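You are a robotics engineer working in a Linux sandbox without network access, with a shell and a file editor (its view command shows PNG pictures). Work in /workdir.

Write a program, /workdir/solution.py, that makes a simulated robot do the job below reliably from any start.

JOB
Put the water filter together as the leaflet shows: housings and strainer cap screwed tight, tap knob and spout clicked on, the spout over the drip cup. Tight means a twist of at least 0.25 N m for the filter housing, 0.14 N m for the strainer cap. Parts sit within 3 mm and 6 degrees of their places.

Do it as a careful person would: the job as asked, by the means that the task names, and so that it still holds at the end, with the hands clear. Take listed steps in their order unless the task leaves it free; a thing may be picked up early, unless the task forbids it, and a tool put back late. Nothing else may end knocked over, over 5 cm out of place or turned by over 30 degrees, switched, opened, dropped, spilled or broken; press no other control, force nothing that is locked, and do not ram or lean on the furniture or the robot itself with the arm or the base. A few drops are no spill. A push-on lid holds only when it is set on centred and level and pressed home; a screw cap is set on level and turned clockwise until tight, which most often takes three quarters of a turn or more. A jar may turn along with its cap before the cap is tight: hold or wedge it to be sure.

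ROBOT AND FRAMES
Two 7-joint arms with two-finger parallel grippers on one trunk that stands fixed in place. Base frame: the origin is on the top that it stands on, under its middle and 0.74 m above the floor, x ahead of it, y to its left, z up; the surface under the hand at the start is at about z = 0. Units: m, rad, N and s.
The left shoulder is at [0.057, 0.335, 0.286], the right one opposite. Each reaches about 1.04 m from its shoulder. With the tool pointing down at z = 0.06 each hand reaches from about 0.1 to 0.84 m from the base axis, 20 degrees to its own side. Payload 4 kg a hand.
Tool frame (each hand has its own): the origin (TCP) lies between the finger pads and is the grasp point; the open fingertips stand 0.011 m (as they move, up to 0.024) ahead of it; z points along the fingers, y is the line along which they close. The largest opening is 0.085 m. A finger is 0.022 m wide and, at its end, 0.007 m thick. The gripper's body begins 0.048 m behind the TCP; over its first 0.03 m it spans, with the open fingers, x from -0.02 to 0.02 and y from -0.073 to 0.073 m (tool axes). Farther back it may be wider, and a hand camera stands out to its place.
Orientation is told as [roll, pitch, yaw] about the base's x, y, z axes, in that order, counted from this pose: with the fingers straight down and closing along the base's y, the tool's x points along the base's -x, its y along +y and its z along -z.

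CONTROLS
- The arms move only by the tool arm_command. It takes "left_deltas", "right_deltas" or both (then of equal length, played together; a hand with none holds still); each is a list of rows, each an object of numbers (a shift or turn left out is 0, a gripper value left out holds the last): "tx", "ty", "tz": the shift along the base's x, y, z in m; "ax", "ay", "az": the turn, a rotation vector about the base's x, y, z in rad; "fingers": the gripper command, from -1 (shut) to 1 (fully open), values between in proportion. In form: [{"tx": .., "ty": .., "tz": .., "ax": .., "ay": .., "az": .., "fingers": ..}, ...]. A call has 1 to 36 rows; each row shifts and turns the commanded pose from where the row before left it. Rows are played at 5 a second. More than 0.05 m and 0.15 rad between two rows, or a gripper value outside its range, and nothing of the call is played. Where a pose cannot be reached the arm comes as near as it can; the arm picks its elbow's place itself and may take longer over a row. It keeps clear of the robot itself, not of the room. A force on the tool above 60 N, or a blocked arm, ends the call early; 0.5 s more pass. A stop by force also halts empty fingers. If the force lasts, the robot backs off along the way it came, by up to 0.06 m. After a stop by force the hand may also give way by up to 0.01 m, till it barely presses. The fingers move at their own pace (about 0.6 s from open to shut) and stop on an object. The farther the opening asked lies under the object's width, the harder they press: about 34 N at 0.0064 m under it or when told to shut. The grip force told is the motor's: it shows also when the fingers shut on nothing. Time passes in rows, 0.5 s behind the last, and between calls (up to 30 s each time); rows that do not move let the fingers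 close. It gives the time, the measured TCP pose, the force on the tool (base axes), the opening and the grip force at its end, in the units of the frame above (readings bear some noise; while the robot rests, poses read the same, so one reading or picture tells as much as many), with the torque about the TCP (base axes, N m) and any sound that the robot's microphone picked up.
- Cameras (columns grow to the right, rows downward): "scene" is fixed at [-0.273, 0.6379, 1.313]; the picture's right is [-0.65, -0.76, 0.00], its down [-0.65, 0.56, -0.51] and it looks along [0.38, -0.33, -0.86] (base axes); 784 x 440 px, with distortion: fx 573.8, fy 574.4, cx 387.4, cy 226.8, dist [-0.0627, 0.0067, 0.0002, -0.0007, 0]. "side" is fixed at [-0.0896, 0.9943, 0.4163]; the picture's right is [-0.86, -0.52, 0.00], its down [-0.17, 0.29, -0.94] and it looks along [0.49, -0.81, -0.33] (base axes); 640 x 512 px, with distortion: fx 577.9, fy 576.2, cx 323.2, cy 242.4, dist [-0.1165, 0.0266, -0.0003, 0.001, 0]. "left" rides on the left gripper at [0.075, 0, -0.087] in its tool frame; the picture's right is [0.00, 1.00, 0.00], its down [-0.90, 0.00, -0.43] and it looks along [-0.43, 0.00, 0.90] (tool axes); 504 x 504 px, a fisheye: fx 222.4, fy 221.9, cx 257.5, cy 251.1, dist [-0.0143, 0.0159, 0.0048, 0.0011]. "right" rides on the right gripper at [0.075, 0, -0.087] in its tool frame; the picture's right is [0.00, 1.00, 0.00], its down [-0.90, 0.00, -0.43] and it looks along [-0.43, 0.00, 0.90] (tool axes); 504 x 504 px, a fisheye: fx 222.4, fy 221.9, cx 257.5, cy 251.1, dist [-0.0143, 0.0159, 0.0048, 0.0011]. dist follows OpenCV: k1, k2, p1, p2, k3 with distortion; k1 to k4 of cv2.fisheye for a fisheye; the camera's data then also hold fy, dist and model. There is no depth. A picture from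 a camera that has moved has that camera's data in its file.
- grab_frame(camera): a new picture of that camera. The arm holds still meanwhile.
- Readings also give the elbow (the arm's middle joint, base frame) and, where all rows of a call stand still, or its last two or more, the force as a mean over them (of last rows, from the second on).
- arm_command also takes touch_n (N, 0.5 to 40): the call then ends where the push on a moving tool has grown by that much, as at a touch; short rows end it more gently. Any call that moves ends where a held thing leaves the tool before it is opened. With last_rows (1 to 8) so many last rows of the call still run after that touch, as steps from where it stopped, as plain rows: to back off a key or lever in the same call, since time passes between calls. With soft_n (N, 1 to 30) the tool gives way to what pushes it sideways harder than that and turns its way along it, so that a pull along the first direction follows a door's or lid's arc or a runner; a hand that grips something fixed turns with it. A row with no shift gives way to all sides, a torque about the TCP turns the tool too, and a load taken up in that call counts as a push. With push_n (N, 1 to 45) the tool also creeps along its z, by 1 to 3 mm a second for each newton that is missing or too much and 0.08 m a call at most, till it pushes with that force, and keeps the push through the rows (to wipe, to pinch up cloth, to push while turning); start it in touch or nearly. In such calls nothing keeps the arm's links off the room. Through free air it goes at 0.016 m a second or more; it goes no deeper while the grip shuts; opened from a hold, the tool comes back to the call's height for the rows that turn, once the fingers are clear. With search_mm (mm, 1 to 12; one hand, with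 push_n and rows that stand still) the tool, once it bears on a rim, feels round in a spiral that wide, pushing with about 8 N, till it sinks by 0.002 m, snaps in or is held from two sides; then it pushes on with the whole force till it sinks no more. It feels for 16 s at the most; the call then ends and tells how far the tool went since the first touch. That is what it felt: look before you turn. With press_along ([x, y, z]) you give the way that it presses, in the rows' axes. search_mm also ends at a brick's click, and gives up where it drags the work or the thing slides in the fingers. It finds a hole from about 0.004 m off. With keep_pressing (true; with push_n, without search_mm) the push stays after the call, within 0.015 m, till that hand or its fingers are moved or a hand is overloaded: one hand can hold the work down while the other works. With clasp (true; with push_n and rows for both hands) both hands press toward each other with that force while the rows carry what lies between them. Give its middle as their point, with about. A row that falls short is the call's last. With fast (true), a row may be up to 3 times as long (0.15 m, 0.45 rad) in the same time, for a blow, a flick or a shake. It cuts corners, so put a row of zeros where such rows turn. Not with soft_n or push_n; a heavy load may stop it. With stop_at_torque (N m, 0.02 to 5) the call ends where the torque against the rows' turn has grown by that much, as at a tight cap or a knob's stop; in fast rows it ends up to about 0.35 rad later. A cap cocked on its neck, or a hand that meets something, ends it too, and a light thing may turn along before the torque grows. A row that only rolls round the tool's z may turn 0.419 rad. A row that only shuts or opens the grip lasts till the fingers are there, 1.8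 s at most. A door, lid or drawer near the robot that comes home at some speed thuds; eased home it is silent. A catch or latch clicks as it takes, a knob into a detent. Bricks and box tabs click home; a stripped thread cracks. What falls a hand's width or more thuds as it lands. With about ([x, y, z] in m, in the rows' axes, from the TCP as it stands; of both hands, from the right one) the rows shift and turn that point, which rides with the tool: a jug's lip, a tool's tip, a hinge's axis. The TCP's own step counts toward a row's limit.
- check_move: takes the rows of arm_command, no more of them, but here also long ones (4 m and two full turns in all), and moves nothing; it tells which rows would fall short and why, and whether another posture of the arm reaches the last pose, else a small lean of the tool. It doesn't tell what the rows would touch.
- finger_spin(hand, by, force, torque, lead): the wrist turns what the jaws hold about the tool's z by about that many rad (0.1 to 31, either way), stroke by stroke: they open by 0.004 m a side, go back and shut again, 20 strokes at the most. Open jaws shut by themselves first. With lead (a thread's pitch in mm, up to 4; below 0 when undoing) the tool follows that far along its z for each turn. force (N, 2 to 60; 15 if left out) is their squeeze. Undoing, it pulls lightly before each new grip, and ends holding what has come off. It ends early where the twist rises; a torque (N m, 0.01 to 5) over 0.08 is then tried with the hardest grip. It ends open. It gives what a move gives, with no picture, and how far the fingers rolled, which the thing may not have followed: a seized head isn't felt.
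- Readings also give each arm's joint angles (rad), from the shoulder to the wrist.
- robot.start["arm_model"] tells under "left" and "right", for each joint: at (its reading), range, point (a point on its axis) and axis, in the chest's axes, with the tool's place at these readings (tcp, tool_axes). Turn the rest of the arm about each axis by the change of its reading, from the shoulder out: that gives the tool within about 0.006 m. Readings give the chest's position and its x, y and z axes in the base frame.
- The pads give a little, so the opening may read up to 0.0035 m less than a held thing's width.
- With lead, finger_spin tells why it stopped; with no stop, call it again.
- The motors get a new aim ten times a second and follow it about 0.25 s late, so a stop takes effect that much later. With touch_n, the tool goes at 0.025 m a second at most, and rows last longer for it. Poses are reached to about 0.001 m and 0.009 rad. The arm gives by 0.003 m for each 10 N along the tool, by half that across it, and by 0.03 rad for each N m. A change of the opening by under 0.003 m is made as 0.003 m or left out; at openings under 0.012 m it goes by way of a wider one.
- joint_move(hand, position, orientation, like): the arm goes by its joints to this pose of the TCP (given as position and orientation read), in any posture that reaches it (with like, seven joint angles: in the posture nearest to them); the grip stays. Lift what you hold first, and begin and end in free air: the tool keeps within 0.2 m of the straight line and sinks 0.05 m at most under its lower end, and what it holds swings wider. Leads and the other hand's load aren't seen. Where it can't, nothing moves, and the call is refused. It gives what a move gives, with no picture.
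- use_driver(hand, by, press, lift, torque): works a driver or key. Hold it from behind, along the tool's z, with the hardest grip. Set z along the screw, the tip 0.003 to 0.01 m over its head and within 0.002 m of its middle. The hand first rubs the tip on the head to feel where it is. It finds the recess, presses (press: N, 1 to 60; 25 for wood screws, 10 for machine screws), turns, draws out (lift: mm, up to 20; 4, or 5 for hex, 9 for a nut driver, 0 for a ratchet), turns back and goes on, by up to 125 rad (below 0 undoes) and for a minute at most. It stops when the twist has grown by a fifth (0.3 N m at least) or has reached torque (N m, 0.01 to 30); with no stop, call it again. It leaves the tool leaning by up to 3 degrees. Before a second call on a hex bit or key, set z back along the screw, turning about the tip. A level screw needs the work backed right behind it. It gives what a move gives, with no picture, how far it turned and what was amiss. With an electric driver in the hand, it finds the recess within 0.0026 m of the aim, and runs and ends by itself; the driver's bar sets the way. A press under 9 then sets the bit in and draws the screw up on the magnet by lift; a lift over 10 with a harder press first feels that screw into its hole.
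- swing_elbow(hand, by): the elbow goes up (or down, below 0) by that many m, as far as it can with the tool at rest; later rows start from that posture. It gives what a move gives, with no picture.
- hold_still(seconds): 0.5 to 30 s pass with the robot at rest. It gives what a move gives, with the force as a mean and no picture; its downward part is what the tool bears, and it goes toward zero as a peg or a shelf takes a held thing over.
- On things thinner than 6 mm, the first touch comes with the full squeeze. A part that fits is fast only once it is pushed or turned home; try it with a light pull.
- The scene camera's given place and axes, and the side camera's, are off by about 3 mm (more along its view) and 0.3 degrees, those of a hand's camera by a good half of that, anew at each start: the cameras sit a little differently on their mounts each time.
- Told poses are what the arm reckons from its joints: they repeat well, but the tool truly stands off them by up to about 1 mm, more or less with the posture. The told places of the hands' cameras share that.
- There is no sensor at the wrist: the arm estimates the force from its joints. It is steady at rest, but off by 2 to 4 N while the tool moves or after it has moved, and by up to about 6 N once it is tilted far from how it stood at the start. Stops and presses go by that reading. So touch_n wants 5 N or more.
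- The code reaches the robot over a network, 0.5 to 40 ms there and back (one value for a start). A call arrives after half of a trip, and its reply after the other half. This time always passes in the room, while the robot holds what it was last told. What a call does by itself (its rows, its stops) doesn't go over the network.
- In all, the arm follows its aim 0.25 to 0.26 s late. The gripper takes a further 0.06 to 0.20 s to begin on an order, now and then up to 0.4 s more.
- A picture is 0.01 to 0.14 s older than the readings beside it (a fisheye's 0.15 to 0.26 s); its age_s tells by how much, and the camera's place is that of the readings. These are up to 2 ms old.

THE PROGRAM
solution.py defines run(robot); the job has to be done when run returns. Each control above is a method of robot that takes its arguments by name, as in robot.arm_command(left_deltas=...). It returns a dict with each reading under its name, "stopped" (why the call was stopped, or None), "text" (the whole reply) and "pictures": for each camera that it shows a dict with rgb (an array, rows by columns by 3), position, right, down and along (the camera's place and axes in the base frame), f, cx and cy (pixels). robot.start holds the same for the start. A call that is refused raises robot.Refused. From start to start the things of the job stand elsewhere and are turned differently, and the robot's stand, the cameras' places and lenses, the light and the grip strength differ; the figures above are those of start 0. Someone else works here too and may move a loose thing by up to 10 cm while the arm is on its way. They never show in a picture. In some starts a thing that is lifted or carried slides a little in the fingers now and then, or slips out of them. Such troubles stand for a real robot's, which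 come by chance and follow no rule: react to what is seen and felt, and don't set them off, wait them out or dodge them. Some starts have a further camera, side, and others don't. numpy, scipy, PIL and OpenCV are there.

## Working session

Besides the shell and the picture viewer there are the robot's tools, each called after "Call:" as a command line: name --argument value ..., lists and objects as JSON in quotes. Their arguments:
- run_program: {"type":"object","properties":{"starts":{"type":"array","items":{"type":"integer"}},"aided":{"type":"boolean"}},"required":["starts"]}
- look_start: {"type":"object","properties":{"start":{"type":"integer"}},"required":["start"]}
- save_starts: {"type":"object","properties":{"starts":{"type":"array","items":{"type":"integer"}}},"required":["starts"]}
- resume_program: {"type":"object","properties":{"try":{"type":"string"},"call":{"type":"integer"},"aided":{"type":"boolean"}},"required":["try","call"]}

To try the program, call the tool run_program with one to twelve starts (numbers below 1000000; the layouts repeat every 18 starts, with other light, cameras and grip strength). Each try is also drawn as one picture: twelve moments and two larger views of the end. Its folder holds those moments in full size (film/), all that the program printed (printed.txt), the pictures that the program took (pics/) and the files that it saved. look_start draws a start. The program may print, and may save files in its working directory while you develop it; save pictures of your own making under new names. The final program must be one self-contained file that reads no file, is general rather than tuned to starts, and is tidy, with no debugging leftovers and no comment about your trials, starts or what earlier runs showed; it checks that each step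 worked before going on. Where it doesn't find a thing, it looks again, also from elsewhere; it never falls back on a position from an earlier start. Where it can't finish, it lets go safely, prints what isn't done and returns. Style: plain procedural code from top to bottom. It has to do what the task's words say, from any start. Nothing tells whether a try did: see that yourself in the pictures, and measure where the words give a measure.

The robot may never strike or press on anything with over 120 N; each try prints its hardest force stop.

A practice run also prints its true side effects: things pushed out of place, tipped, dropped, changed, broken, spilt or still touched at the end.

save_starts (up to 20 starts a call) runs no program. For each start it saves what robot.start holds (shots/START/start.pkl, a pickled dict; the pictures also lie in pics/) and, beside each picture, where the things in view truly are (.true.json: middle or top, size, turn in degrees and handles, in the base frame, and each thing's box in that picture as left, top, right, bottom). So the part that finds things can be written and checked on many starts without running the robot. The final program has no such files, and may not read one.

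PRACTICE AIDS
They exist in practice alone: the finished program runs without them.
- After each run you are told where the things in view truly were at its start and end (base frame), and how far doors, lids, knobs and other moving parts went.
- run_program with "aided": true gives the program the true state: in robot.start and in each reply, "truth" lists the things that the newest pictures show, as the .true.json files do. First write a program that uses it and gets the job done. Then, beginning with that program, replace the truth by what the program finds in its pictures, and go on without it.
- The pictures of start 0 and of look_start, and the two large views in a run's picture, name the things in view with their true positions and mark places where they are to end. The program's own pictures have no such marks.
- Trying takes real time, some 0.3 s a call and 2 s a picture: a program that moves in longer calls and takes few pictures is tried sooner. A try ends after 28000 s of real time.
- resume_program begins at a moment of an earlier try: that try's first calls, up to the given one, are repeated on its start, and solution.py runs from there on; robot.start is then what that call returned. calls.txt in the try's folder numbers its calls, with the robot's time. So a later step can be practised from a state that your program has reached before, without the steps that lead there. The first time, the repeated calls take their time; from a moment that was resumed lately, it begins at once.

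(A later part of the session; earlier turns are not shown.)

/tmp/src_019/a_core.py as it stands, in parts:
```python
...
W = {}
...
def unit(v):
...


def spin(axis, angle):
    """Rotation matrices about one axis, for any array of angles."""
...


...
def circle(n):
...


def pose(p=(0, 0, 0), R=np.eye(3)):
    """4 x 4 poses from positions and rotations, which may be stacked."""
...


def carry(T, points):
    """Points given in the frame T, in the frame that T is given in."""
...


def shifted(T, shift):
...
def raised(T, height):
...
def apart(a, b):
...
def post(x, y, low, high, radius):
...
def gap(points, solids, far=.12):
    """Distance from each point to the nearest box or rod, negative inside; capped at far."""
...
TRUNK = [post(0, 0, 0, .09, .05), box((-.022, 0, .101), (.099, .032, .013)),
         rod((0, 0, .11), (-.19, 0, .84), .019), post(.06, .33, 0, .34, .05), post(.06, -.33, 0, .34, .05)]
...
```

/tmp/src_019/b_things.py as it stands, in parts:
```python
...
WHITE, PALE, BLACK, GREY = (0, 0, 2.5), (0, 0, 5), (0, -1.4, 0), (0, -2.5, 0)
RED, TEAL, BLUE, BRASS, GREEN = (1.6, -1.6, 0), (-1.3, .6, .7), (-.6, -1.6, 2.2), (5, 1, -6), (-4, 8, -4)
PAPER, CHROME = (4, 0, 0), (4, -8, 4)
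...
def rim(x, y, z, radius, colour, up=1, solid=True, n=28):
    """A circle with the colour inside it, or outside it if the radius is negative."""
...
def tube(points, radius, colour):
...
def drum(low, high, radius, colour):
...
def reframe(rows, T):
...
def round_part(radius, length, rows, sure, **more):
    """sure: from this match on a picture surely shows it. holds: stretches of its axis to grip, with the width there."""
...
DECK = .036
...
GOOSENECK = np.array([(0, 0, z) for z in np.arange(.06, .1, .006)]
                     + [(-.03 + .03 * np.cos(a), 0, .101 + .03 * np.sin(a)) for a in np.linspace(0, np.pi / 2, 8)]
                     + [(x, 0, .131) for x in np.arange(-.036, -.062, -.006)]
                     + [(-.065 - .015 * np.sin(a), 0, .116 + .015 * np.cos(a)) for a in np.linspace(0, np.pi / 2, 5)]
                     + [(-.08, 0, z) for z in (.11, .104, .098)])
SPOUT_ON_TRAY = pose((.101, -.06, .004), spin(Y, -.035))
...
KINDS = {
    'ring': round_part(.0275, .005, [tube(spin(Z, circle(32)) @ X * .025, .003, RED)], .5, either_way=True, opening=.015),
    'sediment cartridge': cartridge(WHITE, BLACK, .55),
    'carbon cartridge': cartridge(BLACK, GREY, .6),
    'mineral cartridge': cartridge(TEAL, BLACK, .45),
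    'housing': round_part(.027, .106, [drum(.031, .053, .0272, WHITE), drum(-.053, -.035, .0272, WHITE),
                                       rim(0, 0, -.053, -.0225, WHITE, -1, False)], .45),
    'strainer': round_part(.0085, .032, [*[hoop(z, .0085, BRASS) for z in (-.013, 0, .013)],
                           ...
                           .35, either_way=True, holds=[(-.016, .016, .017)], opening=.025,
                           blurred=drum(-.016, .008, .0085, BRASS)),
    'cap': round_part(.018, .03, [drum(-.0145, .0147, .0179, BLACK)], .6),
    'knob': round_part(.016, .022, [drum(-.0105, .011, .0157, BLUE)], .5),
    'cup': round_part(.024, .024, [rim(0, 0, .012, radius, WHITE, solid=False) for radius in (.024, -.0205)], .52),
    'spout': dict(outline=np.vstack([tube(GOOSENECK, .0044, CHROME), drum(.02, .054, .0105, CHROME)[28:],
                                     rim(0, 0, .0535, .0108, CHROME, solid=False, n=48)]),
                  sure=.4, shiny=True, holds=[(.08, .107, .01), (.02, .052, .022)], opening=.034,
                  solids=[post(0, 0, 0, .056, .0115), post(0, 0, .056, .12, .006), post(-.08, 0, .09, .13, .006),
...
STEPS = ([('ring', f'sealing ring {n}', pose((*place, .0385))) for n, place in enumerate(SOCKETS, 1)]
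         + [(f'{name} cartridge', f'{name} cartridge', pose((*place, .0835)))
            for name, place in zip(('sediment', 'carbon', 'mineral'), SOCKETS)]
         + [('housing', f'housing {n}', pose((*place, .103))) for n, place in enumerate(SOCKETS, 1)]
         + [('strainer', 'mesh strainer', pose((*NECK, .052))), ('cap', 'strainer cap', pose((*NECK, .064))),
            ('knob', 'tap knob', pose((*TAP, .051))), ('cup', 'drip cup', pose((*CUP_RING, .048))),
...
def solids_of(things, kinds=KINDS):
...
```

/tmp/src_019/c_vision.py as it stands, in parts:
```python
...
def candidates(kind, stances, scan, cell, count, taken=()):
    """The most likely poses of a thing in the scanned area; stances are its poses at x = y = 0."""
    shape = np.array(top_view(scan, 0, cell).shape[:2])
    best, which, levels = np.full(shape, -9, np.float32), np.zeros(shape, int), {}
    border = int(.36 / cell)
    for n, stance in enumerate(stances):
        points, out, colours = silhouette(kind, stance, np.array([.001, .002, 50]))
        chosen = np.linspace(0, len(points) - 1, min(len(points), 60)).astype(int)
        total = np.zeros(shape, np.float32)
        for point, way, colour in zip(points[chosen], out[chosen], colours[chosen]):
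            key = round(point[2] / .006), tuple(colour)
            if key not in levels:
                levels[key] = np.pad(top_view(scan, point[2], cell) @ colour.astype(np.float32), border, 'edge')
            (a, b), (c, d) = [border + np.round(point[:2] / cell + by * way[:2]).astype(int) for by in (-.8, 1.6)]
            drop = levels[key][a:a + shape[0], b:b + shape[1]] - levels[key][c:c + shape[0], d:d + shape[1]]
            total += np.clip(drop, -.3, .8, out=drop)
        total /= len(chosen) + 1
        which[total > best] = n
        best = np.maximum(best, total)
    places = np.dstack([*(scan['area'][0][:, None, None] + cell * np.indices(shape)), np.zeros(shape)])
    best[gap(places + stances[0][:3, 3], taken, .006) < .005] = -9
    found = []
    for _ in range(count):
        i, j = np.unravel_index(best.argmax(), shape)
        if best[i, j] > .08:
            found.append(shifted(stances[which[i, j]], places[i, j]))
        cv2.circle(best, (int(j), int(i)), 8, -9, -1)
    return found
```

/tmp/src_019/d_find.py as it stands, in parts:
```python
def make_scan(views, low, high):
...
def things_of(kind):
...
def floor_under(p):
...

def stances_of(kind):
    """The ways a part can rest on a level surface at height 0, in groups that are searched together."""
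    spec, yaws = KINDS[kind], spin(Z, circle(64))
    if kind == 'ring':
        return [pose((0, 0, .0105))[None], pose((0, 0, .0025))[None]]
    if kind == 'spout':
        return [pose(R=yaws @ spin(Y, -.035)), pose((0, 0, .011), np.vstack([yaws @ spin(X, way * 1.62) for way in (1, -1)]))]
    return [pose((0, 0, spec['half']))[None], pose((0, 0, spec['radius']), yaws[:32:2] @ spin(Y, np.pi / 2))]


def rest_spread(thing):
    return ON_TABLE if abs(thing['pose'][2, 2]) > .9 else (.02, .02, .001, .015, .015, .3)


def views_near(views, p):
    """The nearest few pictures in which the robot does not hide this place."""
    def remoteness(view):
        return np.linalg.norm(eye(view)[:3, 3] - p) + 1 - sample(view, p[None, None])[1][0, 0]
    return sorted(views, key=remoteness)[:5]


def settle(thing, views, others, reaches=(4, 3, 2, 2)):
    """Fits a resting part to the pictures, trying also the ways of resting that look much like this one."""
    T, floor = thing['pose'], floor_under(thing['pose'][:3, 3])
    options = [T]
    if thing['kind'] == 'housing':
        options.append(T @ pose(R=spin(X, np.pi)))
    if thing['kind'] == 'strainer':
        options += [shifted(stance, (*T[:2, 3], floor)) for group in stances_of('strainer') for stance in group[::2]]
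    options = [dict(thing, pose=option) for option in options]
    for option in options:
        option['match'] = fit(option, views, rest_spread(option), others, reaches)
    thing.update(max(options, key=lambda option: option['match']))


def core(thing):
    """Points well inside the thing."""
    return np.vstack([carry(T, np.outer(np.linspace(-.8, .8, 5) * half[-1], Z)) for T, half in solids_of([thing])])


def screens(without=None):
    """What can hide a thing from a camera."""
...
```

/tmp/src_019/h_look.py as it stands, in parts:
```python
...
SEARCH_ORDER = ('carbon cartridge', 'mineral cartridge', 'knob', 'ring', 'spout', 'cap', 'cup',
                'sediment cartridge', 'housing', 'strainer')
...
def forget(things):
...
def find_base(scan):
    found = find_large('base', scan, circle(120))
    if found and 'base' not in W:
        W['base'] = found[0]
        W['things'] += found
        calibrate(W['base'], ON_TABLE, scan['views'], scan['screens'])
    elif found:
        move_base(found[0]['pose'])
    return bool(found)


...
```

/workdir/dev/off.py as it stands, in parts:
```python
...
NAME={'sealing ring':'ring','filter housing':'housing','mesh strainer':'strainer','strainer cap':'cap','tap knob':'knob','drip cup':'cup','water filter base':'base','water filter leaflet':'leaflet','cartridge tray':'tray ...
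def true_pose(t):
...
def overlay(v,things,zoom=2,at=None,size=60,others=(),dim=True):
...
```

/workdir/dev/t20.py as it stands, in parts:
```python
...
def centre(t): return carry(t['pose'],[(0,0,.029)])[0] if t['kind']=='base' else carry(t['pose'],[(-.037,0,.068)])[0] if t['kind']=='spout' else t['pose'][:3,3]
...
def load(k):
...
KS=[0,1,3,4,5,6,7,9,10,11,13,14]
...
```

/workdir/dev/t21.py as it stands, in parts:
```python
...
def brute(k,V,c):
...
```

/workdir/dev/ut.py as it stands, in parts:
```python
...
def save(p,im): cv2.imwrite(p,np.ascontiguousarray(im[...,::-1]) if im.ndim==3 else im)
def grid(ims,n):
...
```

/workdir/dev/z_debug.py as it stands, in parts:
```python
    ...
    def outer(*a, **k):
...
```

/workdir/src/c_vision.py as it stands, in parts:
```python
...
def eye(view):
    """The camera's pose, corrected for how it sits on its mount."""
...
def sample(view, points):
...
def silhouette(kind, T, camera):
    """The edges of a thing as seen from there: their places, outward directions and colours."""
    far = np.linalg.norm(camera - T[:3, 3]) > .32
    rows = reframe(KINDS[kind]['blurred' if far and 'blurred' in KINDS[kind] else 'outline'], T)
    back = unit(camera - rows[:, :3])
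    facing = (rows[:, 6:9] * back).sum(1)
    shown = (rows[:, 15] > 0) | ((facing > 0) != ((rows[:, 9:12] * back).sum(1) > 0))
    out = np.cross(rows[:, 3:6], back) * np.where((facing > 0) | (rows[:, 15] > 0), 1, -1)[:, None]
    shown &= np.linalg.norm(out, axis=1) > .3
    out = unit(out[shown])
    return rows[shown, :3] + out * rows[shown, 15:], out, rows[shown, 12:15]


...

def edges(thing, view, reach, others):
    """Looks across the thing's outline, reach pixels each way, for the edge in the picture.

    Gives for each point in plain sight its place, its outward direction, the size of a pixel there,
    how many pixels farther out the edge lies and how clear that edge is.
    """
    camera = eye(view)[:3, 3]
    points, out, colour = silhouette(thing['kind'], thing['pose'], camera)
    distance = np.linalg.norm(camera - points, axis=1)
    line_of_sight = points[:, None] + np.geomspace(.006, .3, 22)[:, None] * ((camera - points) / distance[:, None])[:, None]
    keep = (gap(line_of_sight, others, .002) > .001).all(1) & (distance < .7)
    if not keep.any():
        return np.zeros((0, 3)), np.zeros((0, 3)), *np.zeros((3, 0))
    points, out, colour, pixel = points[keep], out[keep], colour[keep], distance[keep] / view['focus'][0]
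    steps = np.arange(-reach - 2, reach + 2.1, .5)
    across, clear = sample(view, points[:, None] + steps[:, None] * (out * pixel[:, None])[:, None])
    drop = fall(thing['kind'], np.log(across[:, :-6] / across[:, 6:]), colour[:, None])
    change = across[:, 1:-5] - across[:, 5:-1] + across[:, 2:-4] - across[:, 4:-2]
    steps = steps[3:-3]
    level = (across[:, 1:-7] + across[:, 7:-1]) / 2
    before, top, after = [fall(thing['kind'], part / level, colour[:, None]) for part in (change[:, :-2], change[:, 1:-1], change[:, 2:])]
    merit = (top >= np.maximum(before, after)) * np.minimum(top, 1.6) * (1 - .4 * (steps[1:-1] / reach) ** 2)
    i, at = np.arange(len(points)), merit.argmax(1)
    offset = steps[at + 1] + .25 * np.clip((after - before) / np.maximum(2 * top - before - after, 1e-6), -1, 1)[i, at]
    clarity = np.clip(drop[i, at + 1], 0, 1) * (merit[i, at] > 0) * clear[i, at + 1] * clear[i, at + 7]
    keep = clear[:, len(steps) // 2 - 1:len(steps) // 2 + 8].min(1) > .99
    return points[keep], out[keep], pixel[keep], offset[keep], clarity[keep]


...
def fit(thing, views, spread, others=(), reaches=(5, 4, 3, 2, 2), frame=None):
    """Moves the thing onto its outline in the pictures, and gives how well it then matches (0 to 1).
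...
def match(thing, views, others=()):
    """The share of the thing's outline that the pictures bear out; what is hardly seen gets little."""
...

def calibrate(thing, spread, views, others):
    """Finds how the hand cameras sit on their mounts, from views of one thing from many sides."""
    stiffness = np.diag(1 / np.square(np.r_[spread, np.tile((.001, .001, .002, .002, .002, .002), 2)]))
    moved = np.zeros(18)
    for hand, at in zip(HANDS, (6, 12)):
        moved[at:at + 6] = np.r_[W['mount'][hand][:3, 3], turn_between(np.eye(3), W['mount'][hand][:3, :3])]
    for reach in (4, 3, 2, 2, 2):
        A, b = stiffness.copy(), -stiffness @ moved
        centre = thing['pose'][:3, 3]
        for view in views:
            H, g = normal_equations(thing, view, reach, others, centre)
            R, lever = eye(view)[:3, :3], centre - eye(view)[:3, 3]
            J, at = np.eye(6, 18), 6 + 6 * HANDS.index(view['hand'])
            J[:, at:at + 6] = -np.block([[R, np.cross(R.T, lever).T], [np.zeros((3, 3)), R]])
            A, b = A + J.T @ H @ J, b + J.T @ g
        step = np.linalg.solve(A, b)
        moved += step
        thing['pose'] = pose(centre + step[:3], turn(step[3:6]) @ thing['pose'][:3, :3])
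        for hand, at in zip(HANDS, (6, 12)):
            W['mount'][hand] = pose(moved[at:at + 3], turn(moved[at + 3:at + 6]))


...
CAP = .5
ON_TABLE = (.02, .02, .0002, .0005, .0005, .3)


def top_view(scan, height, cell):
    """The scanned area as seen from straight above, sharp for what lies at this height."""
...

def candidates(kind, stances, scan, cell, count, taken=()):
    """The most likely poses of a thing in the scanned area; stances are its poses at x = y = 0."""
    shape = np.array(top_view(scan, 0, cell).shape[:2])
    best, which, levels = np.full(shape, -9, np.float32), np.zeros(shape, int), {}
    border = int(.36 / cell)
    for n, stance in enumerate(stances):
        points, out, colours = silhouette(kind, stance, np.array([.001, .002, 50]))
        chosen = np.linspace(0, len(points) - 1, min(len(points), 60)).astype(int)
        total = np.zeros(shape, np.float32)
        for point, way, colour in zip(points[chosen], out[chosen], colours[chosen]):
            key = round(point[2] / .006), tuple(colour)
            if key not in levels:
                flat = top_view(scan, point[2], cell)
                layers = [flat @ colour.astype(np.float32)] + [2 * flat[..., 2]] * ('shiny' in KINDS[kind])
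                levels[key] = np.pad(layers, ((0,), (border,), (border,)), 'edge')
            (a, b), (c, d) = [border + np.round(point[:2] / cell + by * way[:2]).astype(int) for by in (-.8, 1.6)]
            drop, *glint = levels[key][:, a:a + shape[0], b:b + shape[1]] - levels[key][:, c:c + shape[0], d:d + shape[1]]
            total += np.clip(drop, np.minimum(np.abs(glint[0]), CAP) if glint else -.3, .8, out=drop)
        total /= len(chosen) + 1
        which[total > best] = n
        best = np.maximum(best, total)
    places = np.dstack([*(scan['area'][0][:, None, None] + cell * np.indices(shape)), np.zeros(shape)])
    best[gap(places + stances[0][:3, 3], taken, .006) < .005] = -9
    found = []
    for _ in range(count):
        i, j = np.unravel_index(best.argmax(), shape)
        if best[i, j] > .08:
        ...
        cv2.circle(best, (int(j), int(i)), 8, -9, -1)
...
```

View /workdir/dev/a.png

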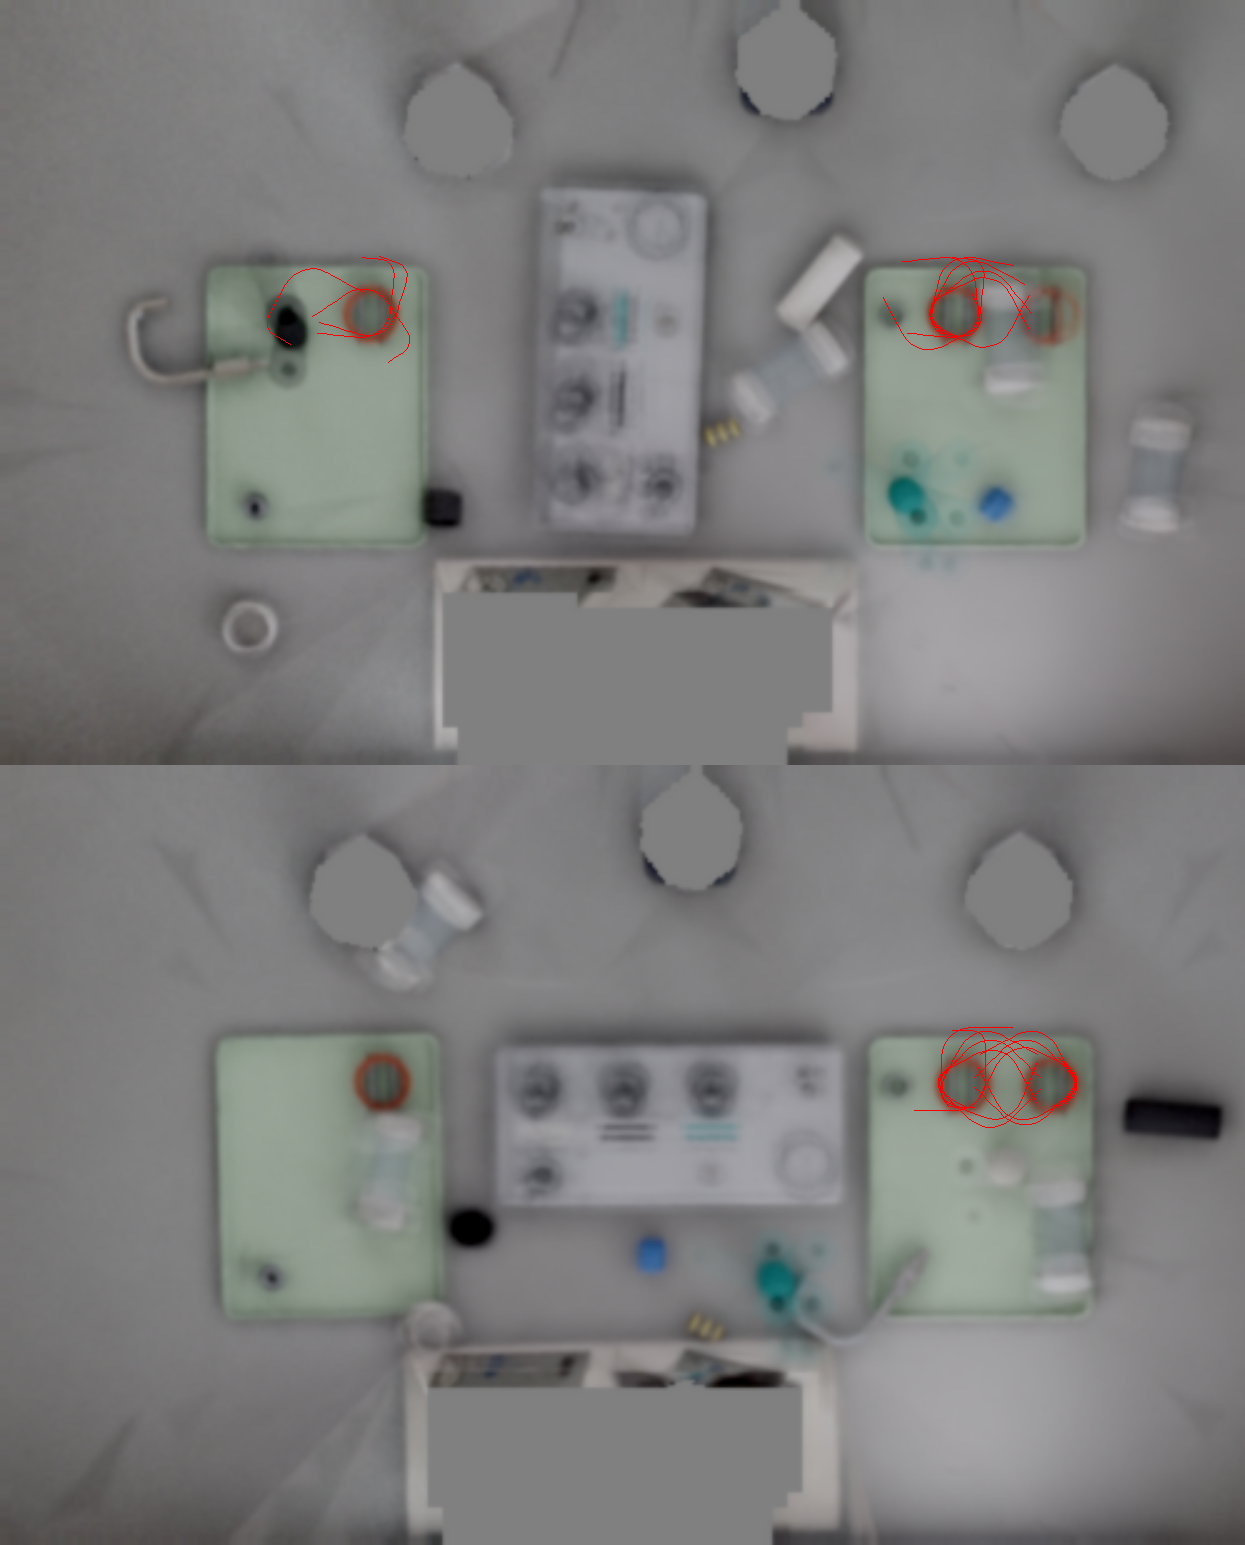

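```bash
cd /workdir; cp /tmp/src_019/c_vision.py src/c_vision.py; python - <<'EOF'
p='src/c_vision.py'; s=open(p).read()
s=s.replace("""                levels[key] = np.pad(top_view(scan, point[2], cell) @ colour.astype(np.float32), border, 'edge')
""","""                flat = top_view(scan, point[2], cell)
                level = ridges(flat) * unknown if 'shiny' in KINDS[kind] else flat @ colour.astype(np.float32)
                levels[key] = np.pad(level, border, 'edge')
""")
s=s.replace("""    places = np.dstack([*(scan['area'][0][:, None, None] + cell * np.indices(shape)), np.zeros(shape)])
    best[gap""","""    best[gap""")
s=s.replace("""    border = int(.36 / cell)
""","""    border = int(.36 / cell)
    places = np.dstack([*(scan['area'][0][:, None, None] + cell * np.indices(shape)), np.zeros(shape)])
    unknown = gap(places + .013 * Z, solids_of(W['things'], SEARCH_ORDER) + TRUNK, .01) > .006
""")
s=s.replace('''def candidates(''','''def ridges(flat):
    """How much each place stands out as a thin streak, as a chrome tube does on any ground."""
    disc = cv2.getStructuringElement(cv2.MORPH_ELLIPSE, (PAR[0], PAR[0]))
    return np.minimum(np.max([cv2.morphologyEx(flat @ np.float32(colour), cv2.MORPH_TOPHAT, disc) for colour in PAR[2]], 0), PAR[1])


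def candidates(''')
open(p,'w').write(s)
EOF
cat > /tmp/v.py <<'EOF'
__name__='x'; exec(open('/workdir/dev/t21.py').read())
for k in [int(a) for a in sys.argv[1:]]:
    V,C,tr=load(k); forget(things_of('spout')); t=brute(k,V,None); s='#%d'%k
    W['things']+=[true_pose(u) for u in tr if NAME.get(u['name'],u['name']) in SEARCH_ORDER and u['name']!='spout' and 0<u['centre'][2]]
    c=centre(t)[:2]; scan=make_scan(V,np.maximum(c-.3,W['table'][0]+.025),np.minimum(c+.3,W['table'][1]-.025))
    for PAR in ((7,.5,[(0,0,5)]),(7,.5,[(0,0,5),(2,-4,2)]),(11,.5,[(0,0,5),(2,-4,2)]),(11,.8,[(0,0,5),(2,-4,2)]),(11,.3,[(0,0,5),(2,-4,2)]),(11,.5,[(0,0,5),(2,-4,2),(0,0,-2)])):
      s+=' |'
      for fl in (.002,.014,.03):
        cs=candidates('spout',raised(stances_of('spout')[1],fl),scan,.0025,20,screens()+TRUNK)
        d=[np.linalg.norm((carry(T,GOOSENECK)-carry(t['pose'],GOOSENECK))[:,:2],axis=1).max() for T in cs]
        r=[i for i,x in enumerate(d) if x<.02]; s+=' %2s'%(r[0] if r else '-')
    print(s,flush=True)
EOF
(python /tmp/v.py 0 1 3 4 5 6 > /tmp/a.txt 2>&1 & python /tmp/v.py 7 9 10 11 13 14 > /tmp/b.txt 2>&1; wait; cat /tmp/a.txt /tmp/b.txt)
```

```text
#0 |  0  0  1 |  0  0  1 |  0  0  0 |  0  0  1 |  0  0  0 |  -  -  -
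#1 |  0  0  - |  0  0  - |  0  0  0 |  0  0  5 |  0  0  0 | 12  8  -
#3 |  -  -  - |  -  -  - |  -  -  - |  -  -  - |  -  -  - |  -  -  -
#4 |  -  -  - |  -  -  - |  -  -  - |  -  -  - |  -  -  - |  -  -  -
#5 |  -  -  - |  -  -  - |  -  -  - |  -  -  - |  -  -  - |  -  -  -
#6 |  0  0  0 |  0  0  0 |  0  0  1 |  0  0  1 |  0  0  1 |  -  -  -
#7 |  0  0  - |  0  0  - |  0  0  - |  0  0  - |  0  0  - |  -  -  -
#9 |  8  1  0 |  8  1  0 |  4  0  0 |  3  1  1 |  4  0  0 |  -  -  -
#10 | 10  3  - |  4  4  - |  -  4  - |  -  8  - |  -  -  - |  -  -  -
#11 |  -  -  - |  -  -  - |  -  -  - |  -  -  - |  -  -  - |  -  -  -
#13 |  0  0  2 |  0  0  3 |  0  0  9 |  0  0 16 |  0  0 11 | 19  -  -
#14 |  0  0  4 |  0  0  7 |  0  0  4 |  0  0  - |  0  0  3 |  -  -  -
```

```bash
cd /workdir; cat > /tmp/v2.py <<'EOF'
__name__='x'; exec(open('/workdir/dev/t21.py').read())
ims=[]
for k in (3,4,5,11):
    V,C,tr=load(k); forget(things_of('spout')); t=brute(k,V,None); c=centre(t)
    scan=make_scan(V,c[:2]-.12,c[:2]+.12); PAR=(7,.5,[(0,0,5),(2,-4,2)])
    f=top_view(scan,c[2]+.005,.0025); im=np.clip(128+110*f,0,255).astype(np.uint8); ims.append(cv2.resize(im,(300,300)))
    ims.append(cv2.resize(np.dstack([np.uint8(ridges(f)*500)]*3),(300,300)))
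    for v in views_near(V,c)[:2]+views_near(C,c)[:1]:
        d=np.linalg.norm(eye(v)[:3,3]-c); s=int(min(250,222*.11/d)); ims.append(cv2.resize(overlay(v,[t],3,c,s,dim=False),(300,300),interpolation=cv2.INTER_AREA))
save('/workdir/dev/a.png',grid(ims,5))
EOF
python /tmp/v2.py
```

```text
(no output)
```

View /workdir/dev/a.png

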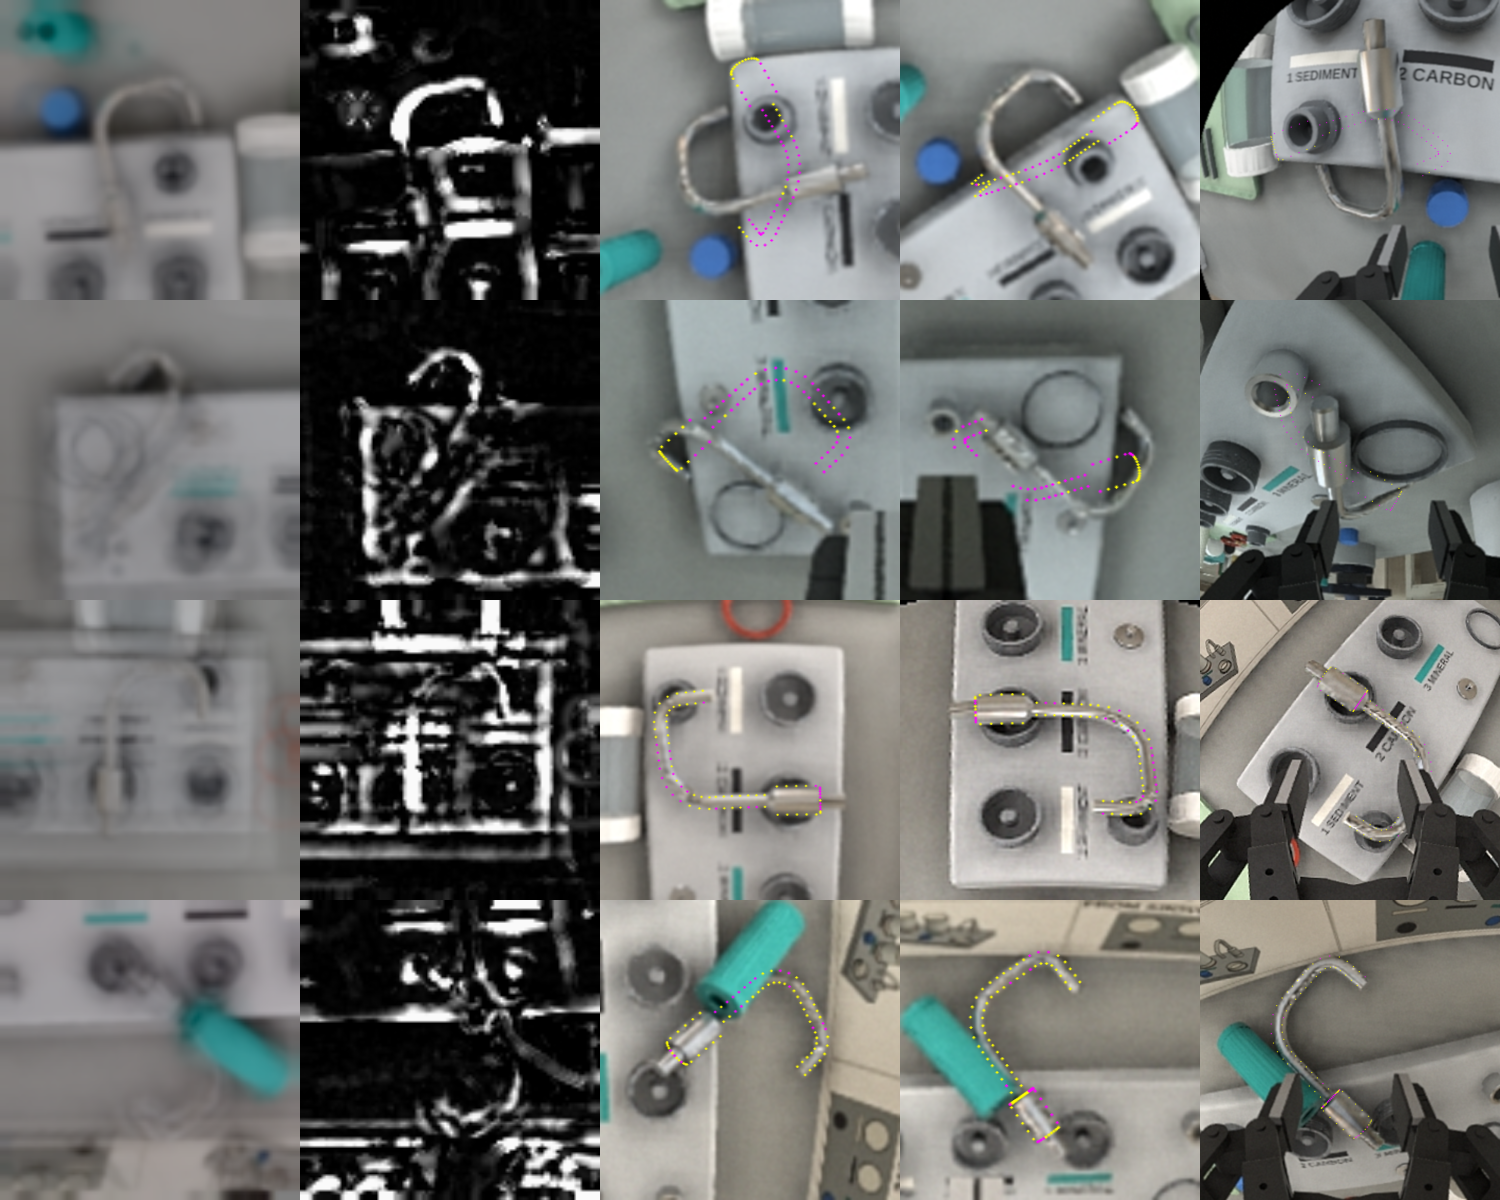

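```bash
cd /workdir; python - <<'EOF'
p='src/c_vision.py'; s=open(p).read()
s=s.replace("""    far = np.linalg.norm(camera - T[:3, 3]) > .32
    rows = reframe(KINDS[kind]['blurred' if far and 'blurred' in KINDS[kind] else 'outline'], T)
""","""    guise = 'lying' if abs(T[2, 2]) < .75 else 'blurred' if np.linalg.norm(camera - T[:3, 3]) > .32 else 'outline'
    rows = reframe(KINDS[kind].get(guise, KINDS[kind]['outline']), T)
""")
s=s.replace("""def edges(thing, view, reach, others):""","""def unhidden(points, camera, solids):
    line_of_sight = points[:, None] + np.geomspace(.006, .3, 22)[:, None] * unit(camera - points)[:, None]
    return (gap(line_of_sight, solids, .002) > .001).all(1)


def edges(thing, view, reach, others):""")
s=s.replace("""    line_of_sight = points[:, None] + np.geomspace(.006, .3, 22)[:, None] * ((camera - points) / distance[:, None])[:, None]
    keep = (gap(line_of_sight, others, .002) > .001).all(1) & (distance < .7)
""","""    own = [(thing['pose'] @ T, half) for T, half in KINDS[thing['kind']].get('opaque', ())]
    keep = unhidden(points, camera, [*others, *own]) & (distance < .7)
""")
s=s.replace('''def calibrate(thing''','''def right_way_round(thing, views, others):
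    """Above 0 if the pictures show the part's hollow end, which is dark in its middle, at the end where it should be."""
    spec, T, total = KINDS[thing['kind']], thing['pose'], 0
    mouth, hole = spec['mouth']
    radii = np.r_[.4 * hole, np.linspace(hole, spec['radius'], 5)[1:-1]]
    for view, end in itertools.product(views, (1, -1)):
        face = carry(T, radii[:, None, None] * (spin(Z, circle(12)) @ X) + end * spec['half'] * Z)
        camera = eye(view)[:3, 3]
        colours, clear = sample(view, face)
        shown = (clear.min(0) > .99) & unhidden(face[1], camera, others)
        if end * T[:3, 2] @ unit(camera - face[0, 0]) > .35 and shown.sum() > 6:
            darker = np.log(np.median(colours[1:, shown, 2].max(0)) / np.median(colours[0, shown, 2]))
            total += end * mouth * np.clip(darker - .17, -.17, .3)
    return total


def calibrate(thing''')
s=s.replace("(PAR[0], PAR[0])","(7, 7)").replace("""    return np.minimum(np.max([cv2.morphologyEx(flat @ np.float32(colour), cv2.MORPH_TOPHAT, disc) for colour in PAR[2]], 0), PAR[1])""",
"""    return np.minimum(np.maximum(*[cv2.morphologyEx(flat @ np.float32(colour), cv2.MORPH_TOPHAT, disc) for colour in (PALE, (2, -4, 2))]), .5)""")
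s=s.replace("ON_TABLE = (.02, .02, .0002, .0005, .0005, .3)\n","""# How far a thing may be off, along and about x, y and z, as it stands, lies or leans on something.
STANDING, LYING, ASKEW = (.02, .02, .0002, .0005, .0005, .3), (.02, .02, .001, .015, .015, .3), (.02, .02, .005, .15, .15, .3)
""").replace("ON_TABLE","STANDING")
open(p,'w').write(s)

p='src/b_things.py'; s=open(p).read()
s=s.replace("""                                       rim(0, 0, -.053, -.0225, WHITE, -1, False)], .45),""","""                                       rim(0, 0, -.053, -.0225, WHITE, -1, False)], .45,
                          opaque=[post(0, 0, .034, .05, .0245)]),""")
s=s.replace("blurred=drum(-.016, .008, .0085, BRASS)),","blurred=drum(-.016, .008, .0085, BRASS), lying=drum(-.015, .015, .0085, BRASS)),")
s=s.replace("BLACK)], .6),","BLACK)], .6, mouth=(-1, .0135)),").replace("BLUE)], .5),","BLUE)], .5, mouth=(-1, .0035)),")
s=s.replace("""    'cup': round_part(.024, .024, [rim(0, 0, .012, radius, WHITE, solid=False) for radius in (.024, -.0205)], .52),
    'spout': dict(outline=np.vstack([tube(GOOSENECK, .0044, CHROME), drum(.02, .054, .0105, CHROME)[28:],
                                     rim(0, 0, .0535, .0108, CHROME, solid=False, n=48)]),
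""","""    'cup': round_part(.024, .024, [rim(0, 0, end * .012, radius, WHITE, end, False) for end, radius in ((1, .024), (1, -.0205), (-1, .024))],
                      .52, mouth=(1, .0205), lying=drum(-.012, .012, .024, WHITE)),
    'spout': dict(outline=np.vstack([tube(GOOSENECK, .0044, CHROME), drum(.02, .054, .0105, CHROME)[28:],
                                     rim(0, 0, .0535, .0108, CHROME, solid=False, n=48)]),
                  lying=np.vstack([tube(GOOSENECK, .0044, CHROME), tube(np.outer(np.linspace(.003, .016, 4), Z), .0055, CHROME),
                                   drum(.019, .054, .0105, CHROME)[::2], tube(np.outer(np.linspace(.022, .05, 5), Z), .0105, CHROME)]),
""")
open(p,'w').write(s)

p='src/h_look.py'; s=open(p).read(); s=s.replace("ON_TABLE","STANDING"); open(p,'w').write(s)
p='src/d_find.py'; s=open(p).read(); s=s.replace("ON_TABLE,","STANDING,")
i=s.index("def stances_of")
s=s[:i]+'''def stances_of(kind):
    """The ways a part can rest on a level surface at height 0, in groups that are searched together."""
    spec, yaws = KINDS[kind], spin(Z, circle(64))
    if kind == 'ring':
        return [pose((0, 0, .0105))[None], pose((0, 0, .0025))[None]]
    if kind == 'spout':
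        return [pose(R=yaws @ spin(Y, -.035)), pose((0, 0, .011), np.vstack([yaws @ spin(X, way * 1.62) for way in (1, -1)]))]
    return [pose((0, 0, spec['half']))[None], pose((0, 0, spec['radius']), yaws[:32:2] @ spin(Y, np.pi / 2))]


def leaning_spouts():
    """The ways the spout can hang from the base with its bend on the table."""
    R = np.vstack([spin(Z, circle(40)) @ spin(X, way * 1.87) @ spin(Z, roll) for way in (1, -1) for roll in (-.45, 0, .45)])
    return raised(pose(R=R), .006 - (GOOSENECK @ R[:, 2].T).min(0))


def views_near(views, p):
    """The nearest few pictures in which the robot does not hide this place."""
    def remoteness(view):
        return np.linalg.norm(eye(view)[:3, 3] - p) + 1 - sample(view, p[None, None])[1][0, 0]
    return sorted(views, key=remoteness)[:5]


def core(thing):
    """Points well inside the thing."""
    if thing['kind'] == 'ring':
        return carry(thing['pose'], spin(Z, circle(12)) @ X * .025)
    return np.vstack([carry(T, np.outer(np.linspace(-.8, .8, 5) * half[-1], Z)) for T, half in solids_of([thing])])


def middle(thing):
    return core(thing).mean(0)


def settle(thing, views, others, reaches=(4, 3, 2, 2)):
    """Fits a resting part to the pictures, trying also the ways of resting that look much like this one."""
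    kind, T, flip = thing['kind'], thing['pose'], pose(R=spin(X, np.pi))
    options = [thing] + [dict(thing, pose=T @ flip)] * (kind == 'housing')
    if kind == 'strainer':
        options += [dict(kind=kind, pose=shifted(stance, (*T[:2, 3], floor_under(T[:3, 3]))), askew=False)
                    for group in stances_of(kind) for stance in group[::2]]
    for option in options:
        spread = ASKEW if option.get('askew') else STANDING if abs(option['pose'][2, 2]) > .9 else LYING
        option['match'] = fit(option, views, spread, others, reaches, pose(middle(option)))
    thing.update(max(options, key=lambda option: option['match']))
    if 'mouth' in KINDS[kind] and right_way_round(thing, views, others) < 0:
        thing['pose'] = thing['pose'] @ flip
        thing['match'] = match(thing, views, others)


def try_askew(thing, views, others):
    """Lets the part leave its level rest, if the pictures clearly show it leaning on something or raised."""
    free = dict(thing, askew=True)
    for reaches in ((7, 5, 4), (4, 3, 2, 2)):
        settle(free, views, others, reaches)
    moved = np.abs(np.abs(free['pose'][2, :3]) - np.abs(thing['pose'][2, :3]))[2:].max() if False else 0
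    tilt = np.arccos(min(1, abs(free['pose'][:3, 2] @ thing['pose'][:3, 2])))
    if free['match'] > thing['match'] + .04 and (thing['kind'] == 'spout' or tilt > .09 or abs(middle(free) - middle(thing))[2] > .004):
        thing.update(free)


def screens(without=None):
    """What can hide a thing from a camera."""
    return solids_of([thing for thing in W['things'] if thing is not without and thing['kind'] not in ('tray', 'rails')])


def stands_at(thing, seat):
    """Whether a part has its place on this seat, whichever way it is turned about the upright."""
    T = np.linalg.inv(W['base']['pose'] @ seat) @ thing['pose']
    upright = abs(T[2, 2]) if 'either_way' in KINDS[thing['kind']] else T[2, 2]
    return np.hypot(*T[:2, 3]) < .005 and abs(T[2, 3]) < .013 and upright > .93


def has_room(thing):
    """Whether a part would be on the table there, and on its seat or clear of all that is known."""
    points = core(thing)
    inside = (np.abs(points[:, :2] - W['table'].mean(0)) < np.ptp(W['table'], axis=0) / 2 - .025).all() and points[:, 2].min() > 0
    seated = any(stands_at(thing, seat) for kind, _, seat in STEPS if kind == thing['kind'])
    return (inside and (seated or gap(points, screens() + TRUNK).min() > .001)
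            and all(apart(thing['pose'], known['pose']) > .015 for known in things_of(thing['kind'])))


def guesses_for(kind, scan, count):
    """Poses in which a part may be found, in rounds: on the table, on the base and, for the spout, between the two."""
    solids = screens() + TRUNK
    for floor in (.002, DECK):
        poses = [T for stances in stances_of(kind) for T in candidates(kind, raised(stances, floor), scan, .0025, count, solids)]
        poses = [raised(T, floor_under(T[:3, 3]) - floor) for T in poses if abs(floor_under(T[:3, 3]) - floor) < .01]
        if floor == DECK:
            poses += [W['base']['pose'] @ seat for name, _, seat in STEPS if name == kind]
        elif kind == 'spout':
            poses += [tray['pose'] @ pose(R=spin(Z, yaw)) @ SPOUT_ON_TRAY for tray in things_of('tray') for yaw in (0, np.pi)]
        yield poses
    if kind == 'spout':
        yield candidates(kind, leaning_spouts(), scan, .0025, count, solids)


def find_parts(kind, scan, count, share):
    """Adds up to so many parts of one kind to the known things, if their match is this share of a sure one."""
    found = []
    for poses in guesses_for(kind, scan, 3 * count + 7) if count else ():
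        fitted, others = [dict(kind=kind, pose=T) for T in poses], screens() + TRUNK
        for thing in fitted:
            settle(thing, views_near(scan['views'], middle(thing)), others)
        for rank, thing in enumerate(sorted(fitted, key=lambda t: -t['match'])):
            if rank < count + 2 or (kind == 'spout' and abs(thing['pose'][2, 2]) < .9):
                try_askew(thing, views_near(scan['views'], middle(thing)), others)
            thing['match'] -= .15 * sum(gone['kind'] == kind and apart(gone['pose'], thing['pose']) < .02 for gone in W['gone'])
        for thing in sorted(fitted, key=lambda t: -t['match']):
            if len(found) < count and thing['match'] > share * KINDS[kind]['sure'] and has_room(thing):
                found.append(thing)
                W['things'].append(thing)
        if len(found) == count:
            break
    return found
'''
s=s.replace("""    moved = np.abs(np.abs(free['pose'][2, :3]) - np.abs(thing['pose'][2, :3]))[2:].max() if False else 0
""","")
open(p,'w').write(s)
EOF
sed -i 's/ON_TABLE/STANDING/' dev/rep.py
(python dev/t20.py 0 1 3 4 5 6 > /tmp/a.txt 2>&1 & python dev/t20.py 7 9 10 11 13 14 > /tmp/b.txt 2>&1; wait; cat /tmp/a.txt /tmp/b.txt)
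```

```text
#0 15s cap:[ 0.  0. -0.]/180:0/m0.82 | spout m0.53 missing []
#1 13s cap:[1. 1. 0.]/82:89/m0.59 | spout m0.66 missing []
#3 22s cup:[-453. -151.    1.]/90:90/m0.63 stra:[1113. -118.  742.]/90:90/m0.41 hous:[88.  3. -1.]/90:89/m0.37 | spout m0.47 missing ['cap']
#4 18s spou:[ 3. -5.  6.]/87:86/m0.40 | spout m0.40 missing []
#5 33s cup:[ 72. 194.  13.]/90:0/m0.71 spou:[-115.  -20.    2.]/2:98/m0.32 stra:[ 111. -179.   -7.]/90:100/m0.29 | spout m0.32 missing ['hous']
#6 18s | spout m0.53 missing []
#7 11s cup:[-360.  -29.    5.]/90:20/m0.55 hous:[-58.  64.   0.]/90:90/m0.38 | spout m0.45 missing []
#9 21s cap:[-1. -0. -0.]/180:0/m0.86 spou:[-35. -45.  34.]/2:63/m0.31 | spout m0.31 missing []
#10 24s cup:[ 1. -2. -5.]/0:12/m0.53 stra:[-61. 315. -40.]/90:180/m0.31 | spout m0.62 missing ['ring']
#11 26s cap:[1. 0. 0.]/180:0/m0.88 stra:[ 0. -1. -4.]/12:0/m0.57 spou:[  5. -13. -24.]/92:114/m0.30 | spout m0.30 missing ['hous']
#13 18s cap:[-0.  1. -0.]/180:0/m0.91 | spout m0.59 missing []
#14 10s | spout m0.49 missing []
```

```bash
cd /workdir; cat > dev/t22.py <<'EOF'
# hollow-end evidence at true poses
__name__='x'; exec(open('/workdir/dev/t20.py').read())
np.set_printoptions(precision=2)
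for kind in ('cap','knob','cup'):
  for k in KS:
    V,C,tr=load(k); u=[u for u in tr if NAME.get(u['name'],u['name'])==kind and u['centre'][2]>0]
    if not u: continue
    u=u[0]; forget(things_of(kind)); c=np.array(u['centre']); best=None
    for R in ([np.eye(3)] if not 45<u['tilt']<135 else spin(Z,circle(16)[:8])@spin(Y,np.pi/2)):
        t=dict(kind=kind,pose=pose(c,R)); t['match']=fit(t,views_near(V,c),(.002,.002,.001,.1,.1,.2),screens())
        if best is None or t['match']>best['match']: best=t
    print(kind,k,'tilt',u['tilt'],'m%.2f'%best['match'],np.array([right_way_round(best,[v],screens()) for v in views_near(V,c)]),np.array([right_way_round(best,[v],screens()) for v in views_near(C,c)[:2]]))
EOF
python dev/t22.py
```

```text
cap 0 tilt 0 m0.83 [-0.14 -0.15  0.04 -0.28 -0.27] [0.11 0.05]
cap 1 tilt 89 m0.66 [0.3 0.  0.  0.  0. ] [0 0]
cap 4 tilt 90 m0.80 [0.   0.12 0.3  0.   0.08] [0 0]
cap 5 tilt 180 m0.74 [-0.3 -0.3 -0.3 -0.3 -0.3] [-0.3 -0.3]
cap 6 tilt 90 m0.79 [ 0.   0.   0.   0.  -0.1] [0 0]
cap 7 tilt 180 m0.69 [-0.3 -0.3 -0.3 -0.3 -0.3] [-0.3 -0.3]
cap 9 tilt 0 m0.86 [ 0.05 -0.03 -0.06 -0.07 -0.13] [0.16 0.13]
cap 10 tilt 0 m0.54 [0.08 0.1  0.14 0.   0.02] [0.14 0.15]
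cap 11 tilt 0 m0.88 [-0.01 -0.09  0.04 -0.14 -0.13] [0.1  0.06]
cap 13 tilt 0 m0.91 [-0.13 -0.13 -0.03 -0.08 -0.18] [-0.13 -0.1 ]
cap 14 tilt 0 m0.81 [0.17 0.01 0.   0.05 0.06] [0.13 0.  ]
knob 0 tilt 90 m0.77 [0.   0.14 0.   0.   0.1 ] [0.   0.14]
knob 1 tilt 0 m0.80 [0.16 0.17 0.17 0.17 0.17] [0.15 0.14]
knob 3 tilt 0 m0.70 [0.17 0.17 0.17 0.17 0.17] [0.17 0.17]
knob 4 tilt 0 m0.86 [0.16 0.17 0.16 0.16 0.17] [0.14 0.16]
knob 5 tilt 0 m0.85 [0.17 0.16 0.17 0.17 0.17] [0.16 0.16]
knob 6 tilt 90 m0.82 [0.   0.   0.17 0.   0.  ] [0.12 0.  ]
knob 7 tilt 90 m0.74 [0 0 0 0 0] [0.   0.13]
knob 9 tilt 0 m0.87 [0.17 0.17 0.17 0.17 0.17] [0.17 0.16]
knob 10 tilt 0 m0.80 [0.17 0.16 0.16 0.17 0.17] [0.16 0.16]
knob 11 tilt 90 m0.60 [ 0.    0.    0.    0.   -0.12] [0 0]
knob 13 tilt 180 m0.81 [-0.3  -0.3  -0.3  -0.3  -0.13] [-0.3 -0.3]
knob 14 tilt 180 m0.69 [-0.3  -0.3  -0.24 -0.3  -0.16] [-0.15 -0.3 ]
cup 0 tilt 0 m0.78 [0.3 0.3 0.2 0.3 0. ] [0.3 0.3]
cup 1 tilt 0 m0.86 [0.3  0.3  0.3  0.29 0.24] [0.3 0. ]
cup 3 tilt 90 m0.39 [ 0.    0.    0.   -0.13  0.  ] [0 0]
cup 4 tilt 180 m0.45 [-0.17 -0.17 -0.17 -0.17 -0.17] [-0.17  0.  ]
cup 5 tilt 0 m0.71 [0.26 0.24 0.3  0.3  0.24] [0.3 0.3]
cup 6 tilt 0 m0.75 [0.3  0.3  0.28 0.   0.02] [0.3 0.3]
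cup 7 tilt 20 m0.63 [0.14 0.25 0.3  0.3  0.18] [0.  0.3]
cup 9 tilt 90 m0.77 [ 0.    0.   -0.09  0.    0.28] [-0.14  0.  ]
cup 10 tilt 12 m0.57 [0.3  0.3  0.02 0.06 0.15] [0.  0.3]
cup 11 tilt 0 m0.70 [0.3  0.25 0.13 0.16 0.  ] [0.3 0.3]
cup 13 tilt 90 m0.69 [0.   0.11 0.   0.19 0.  ] [0 0]
cup 14 tilt 180 m0.43 [-0.17 -0.17 -0.17 -0.17 -0.17] [-0.14 -0.17]
```

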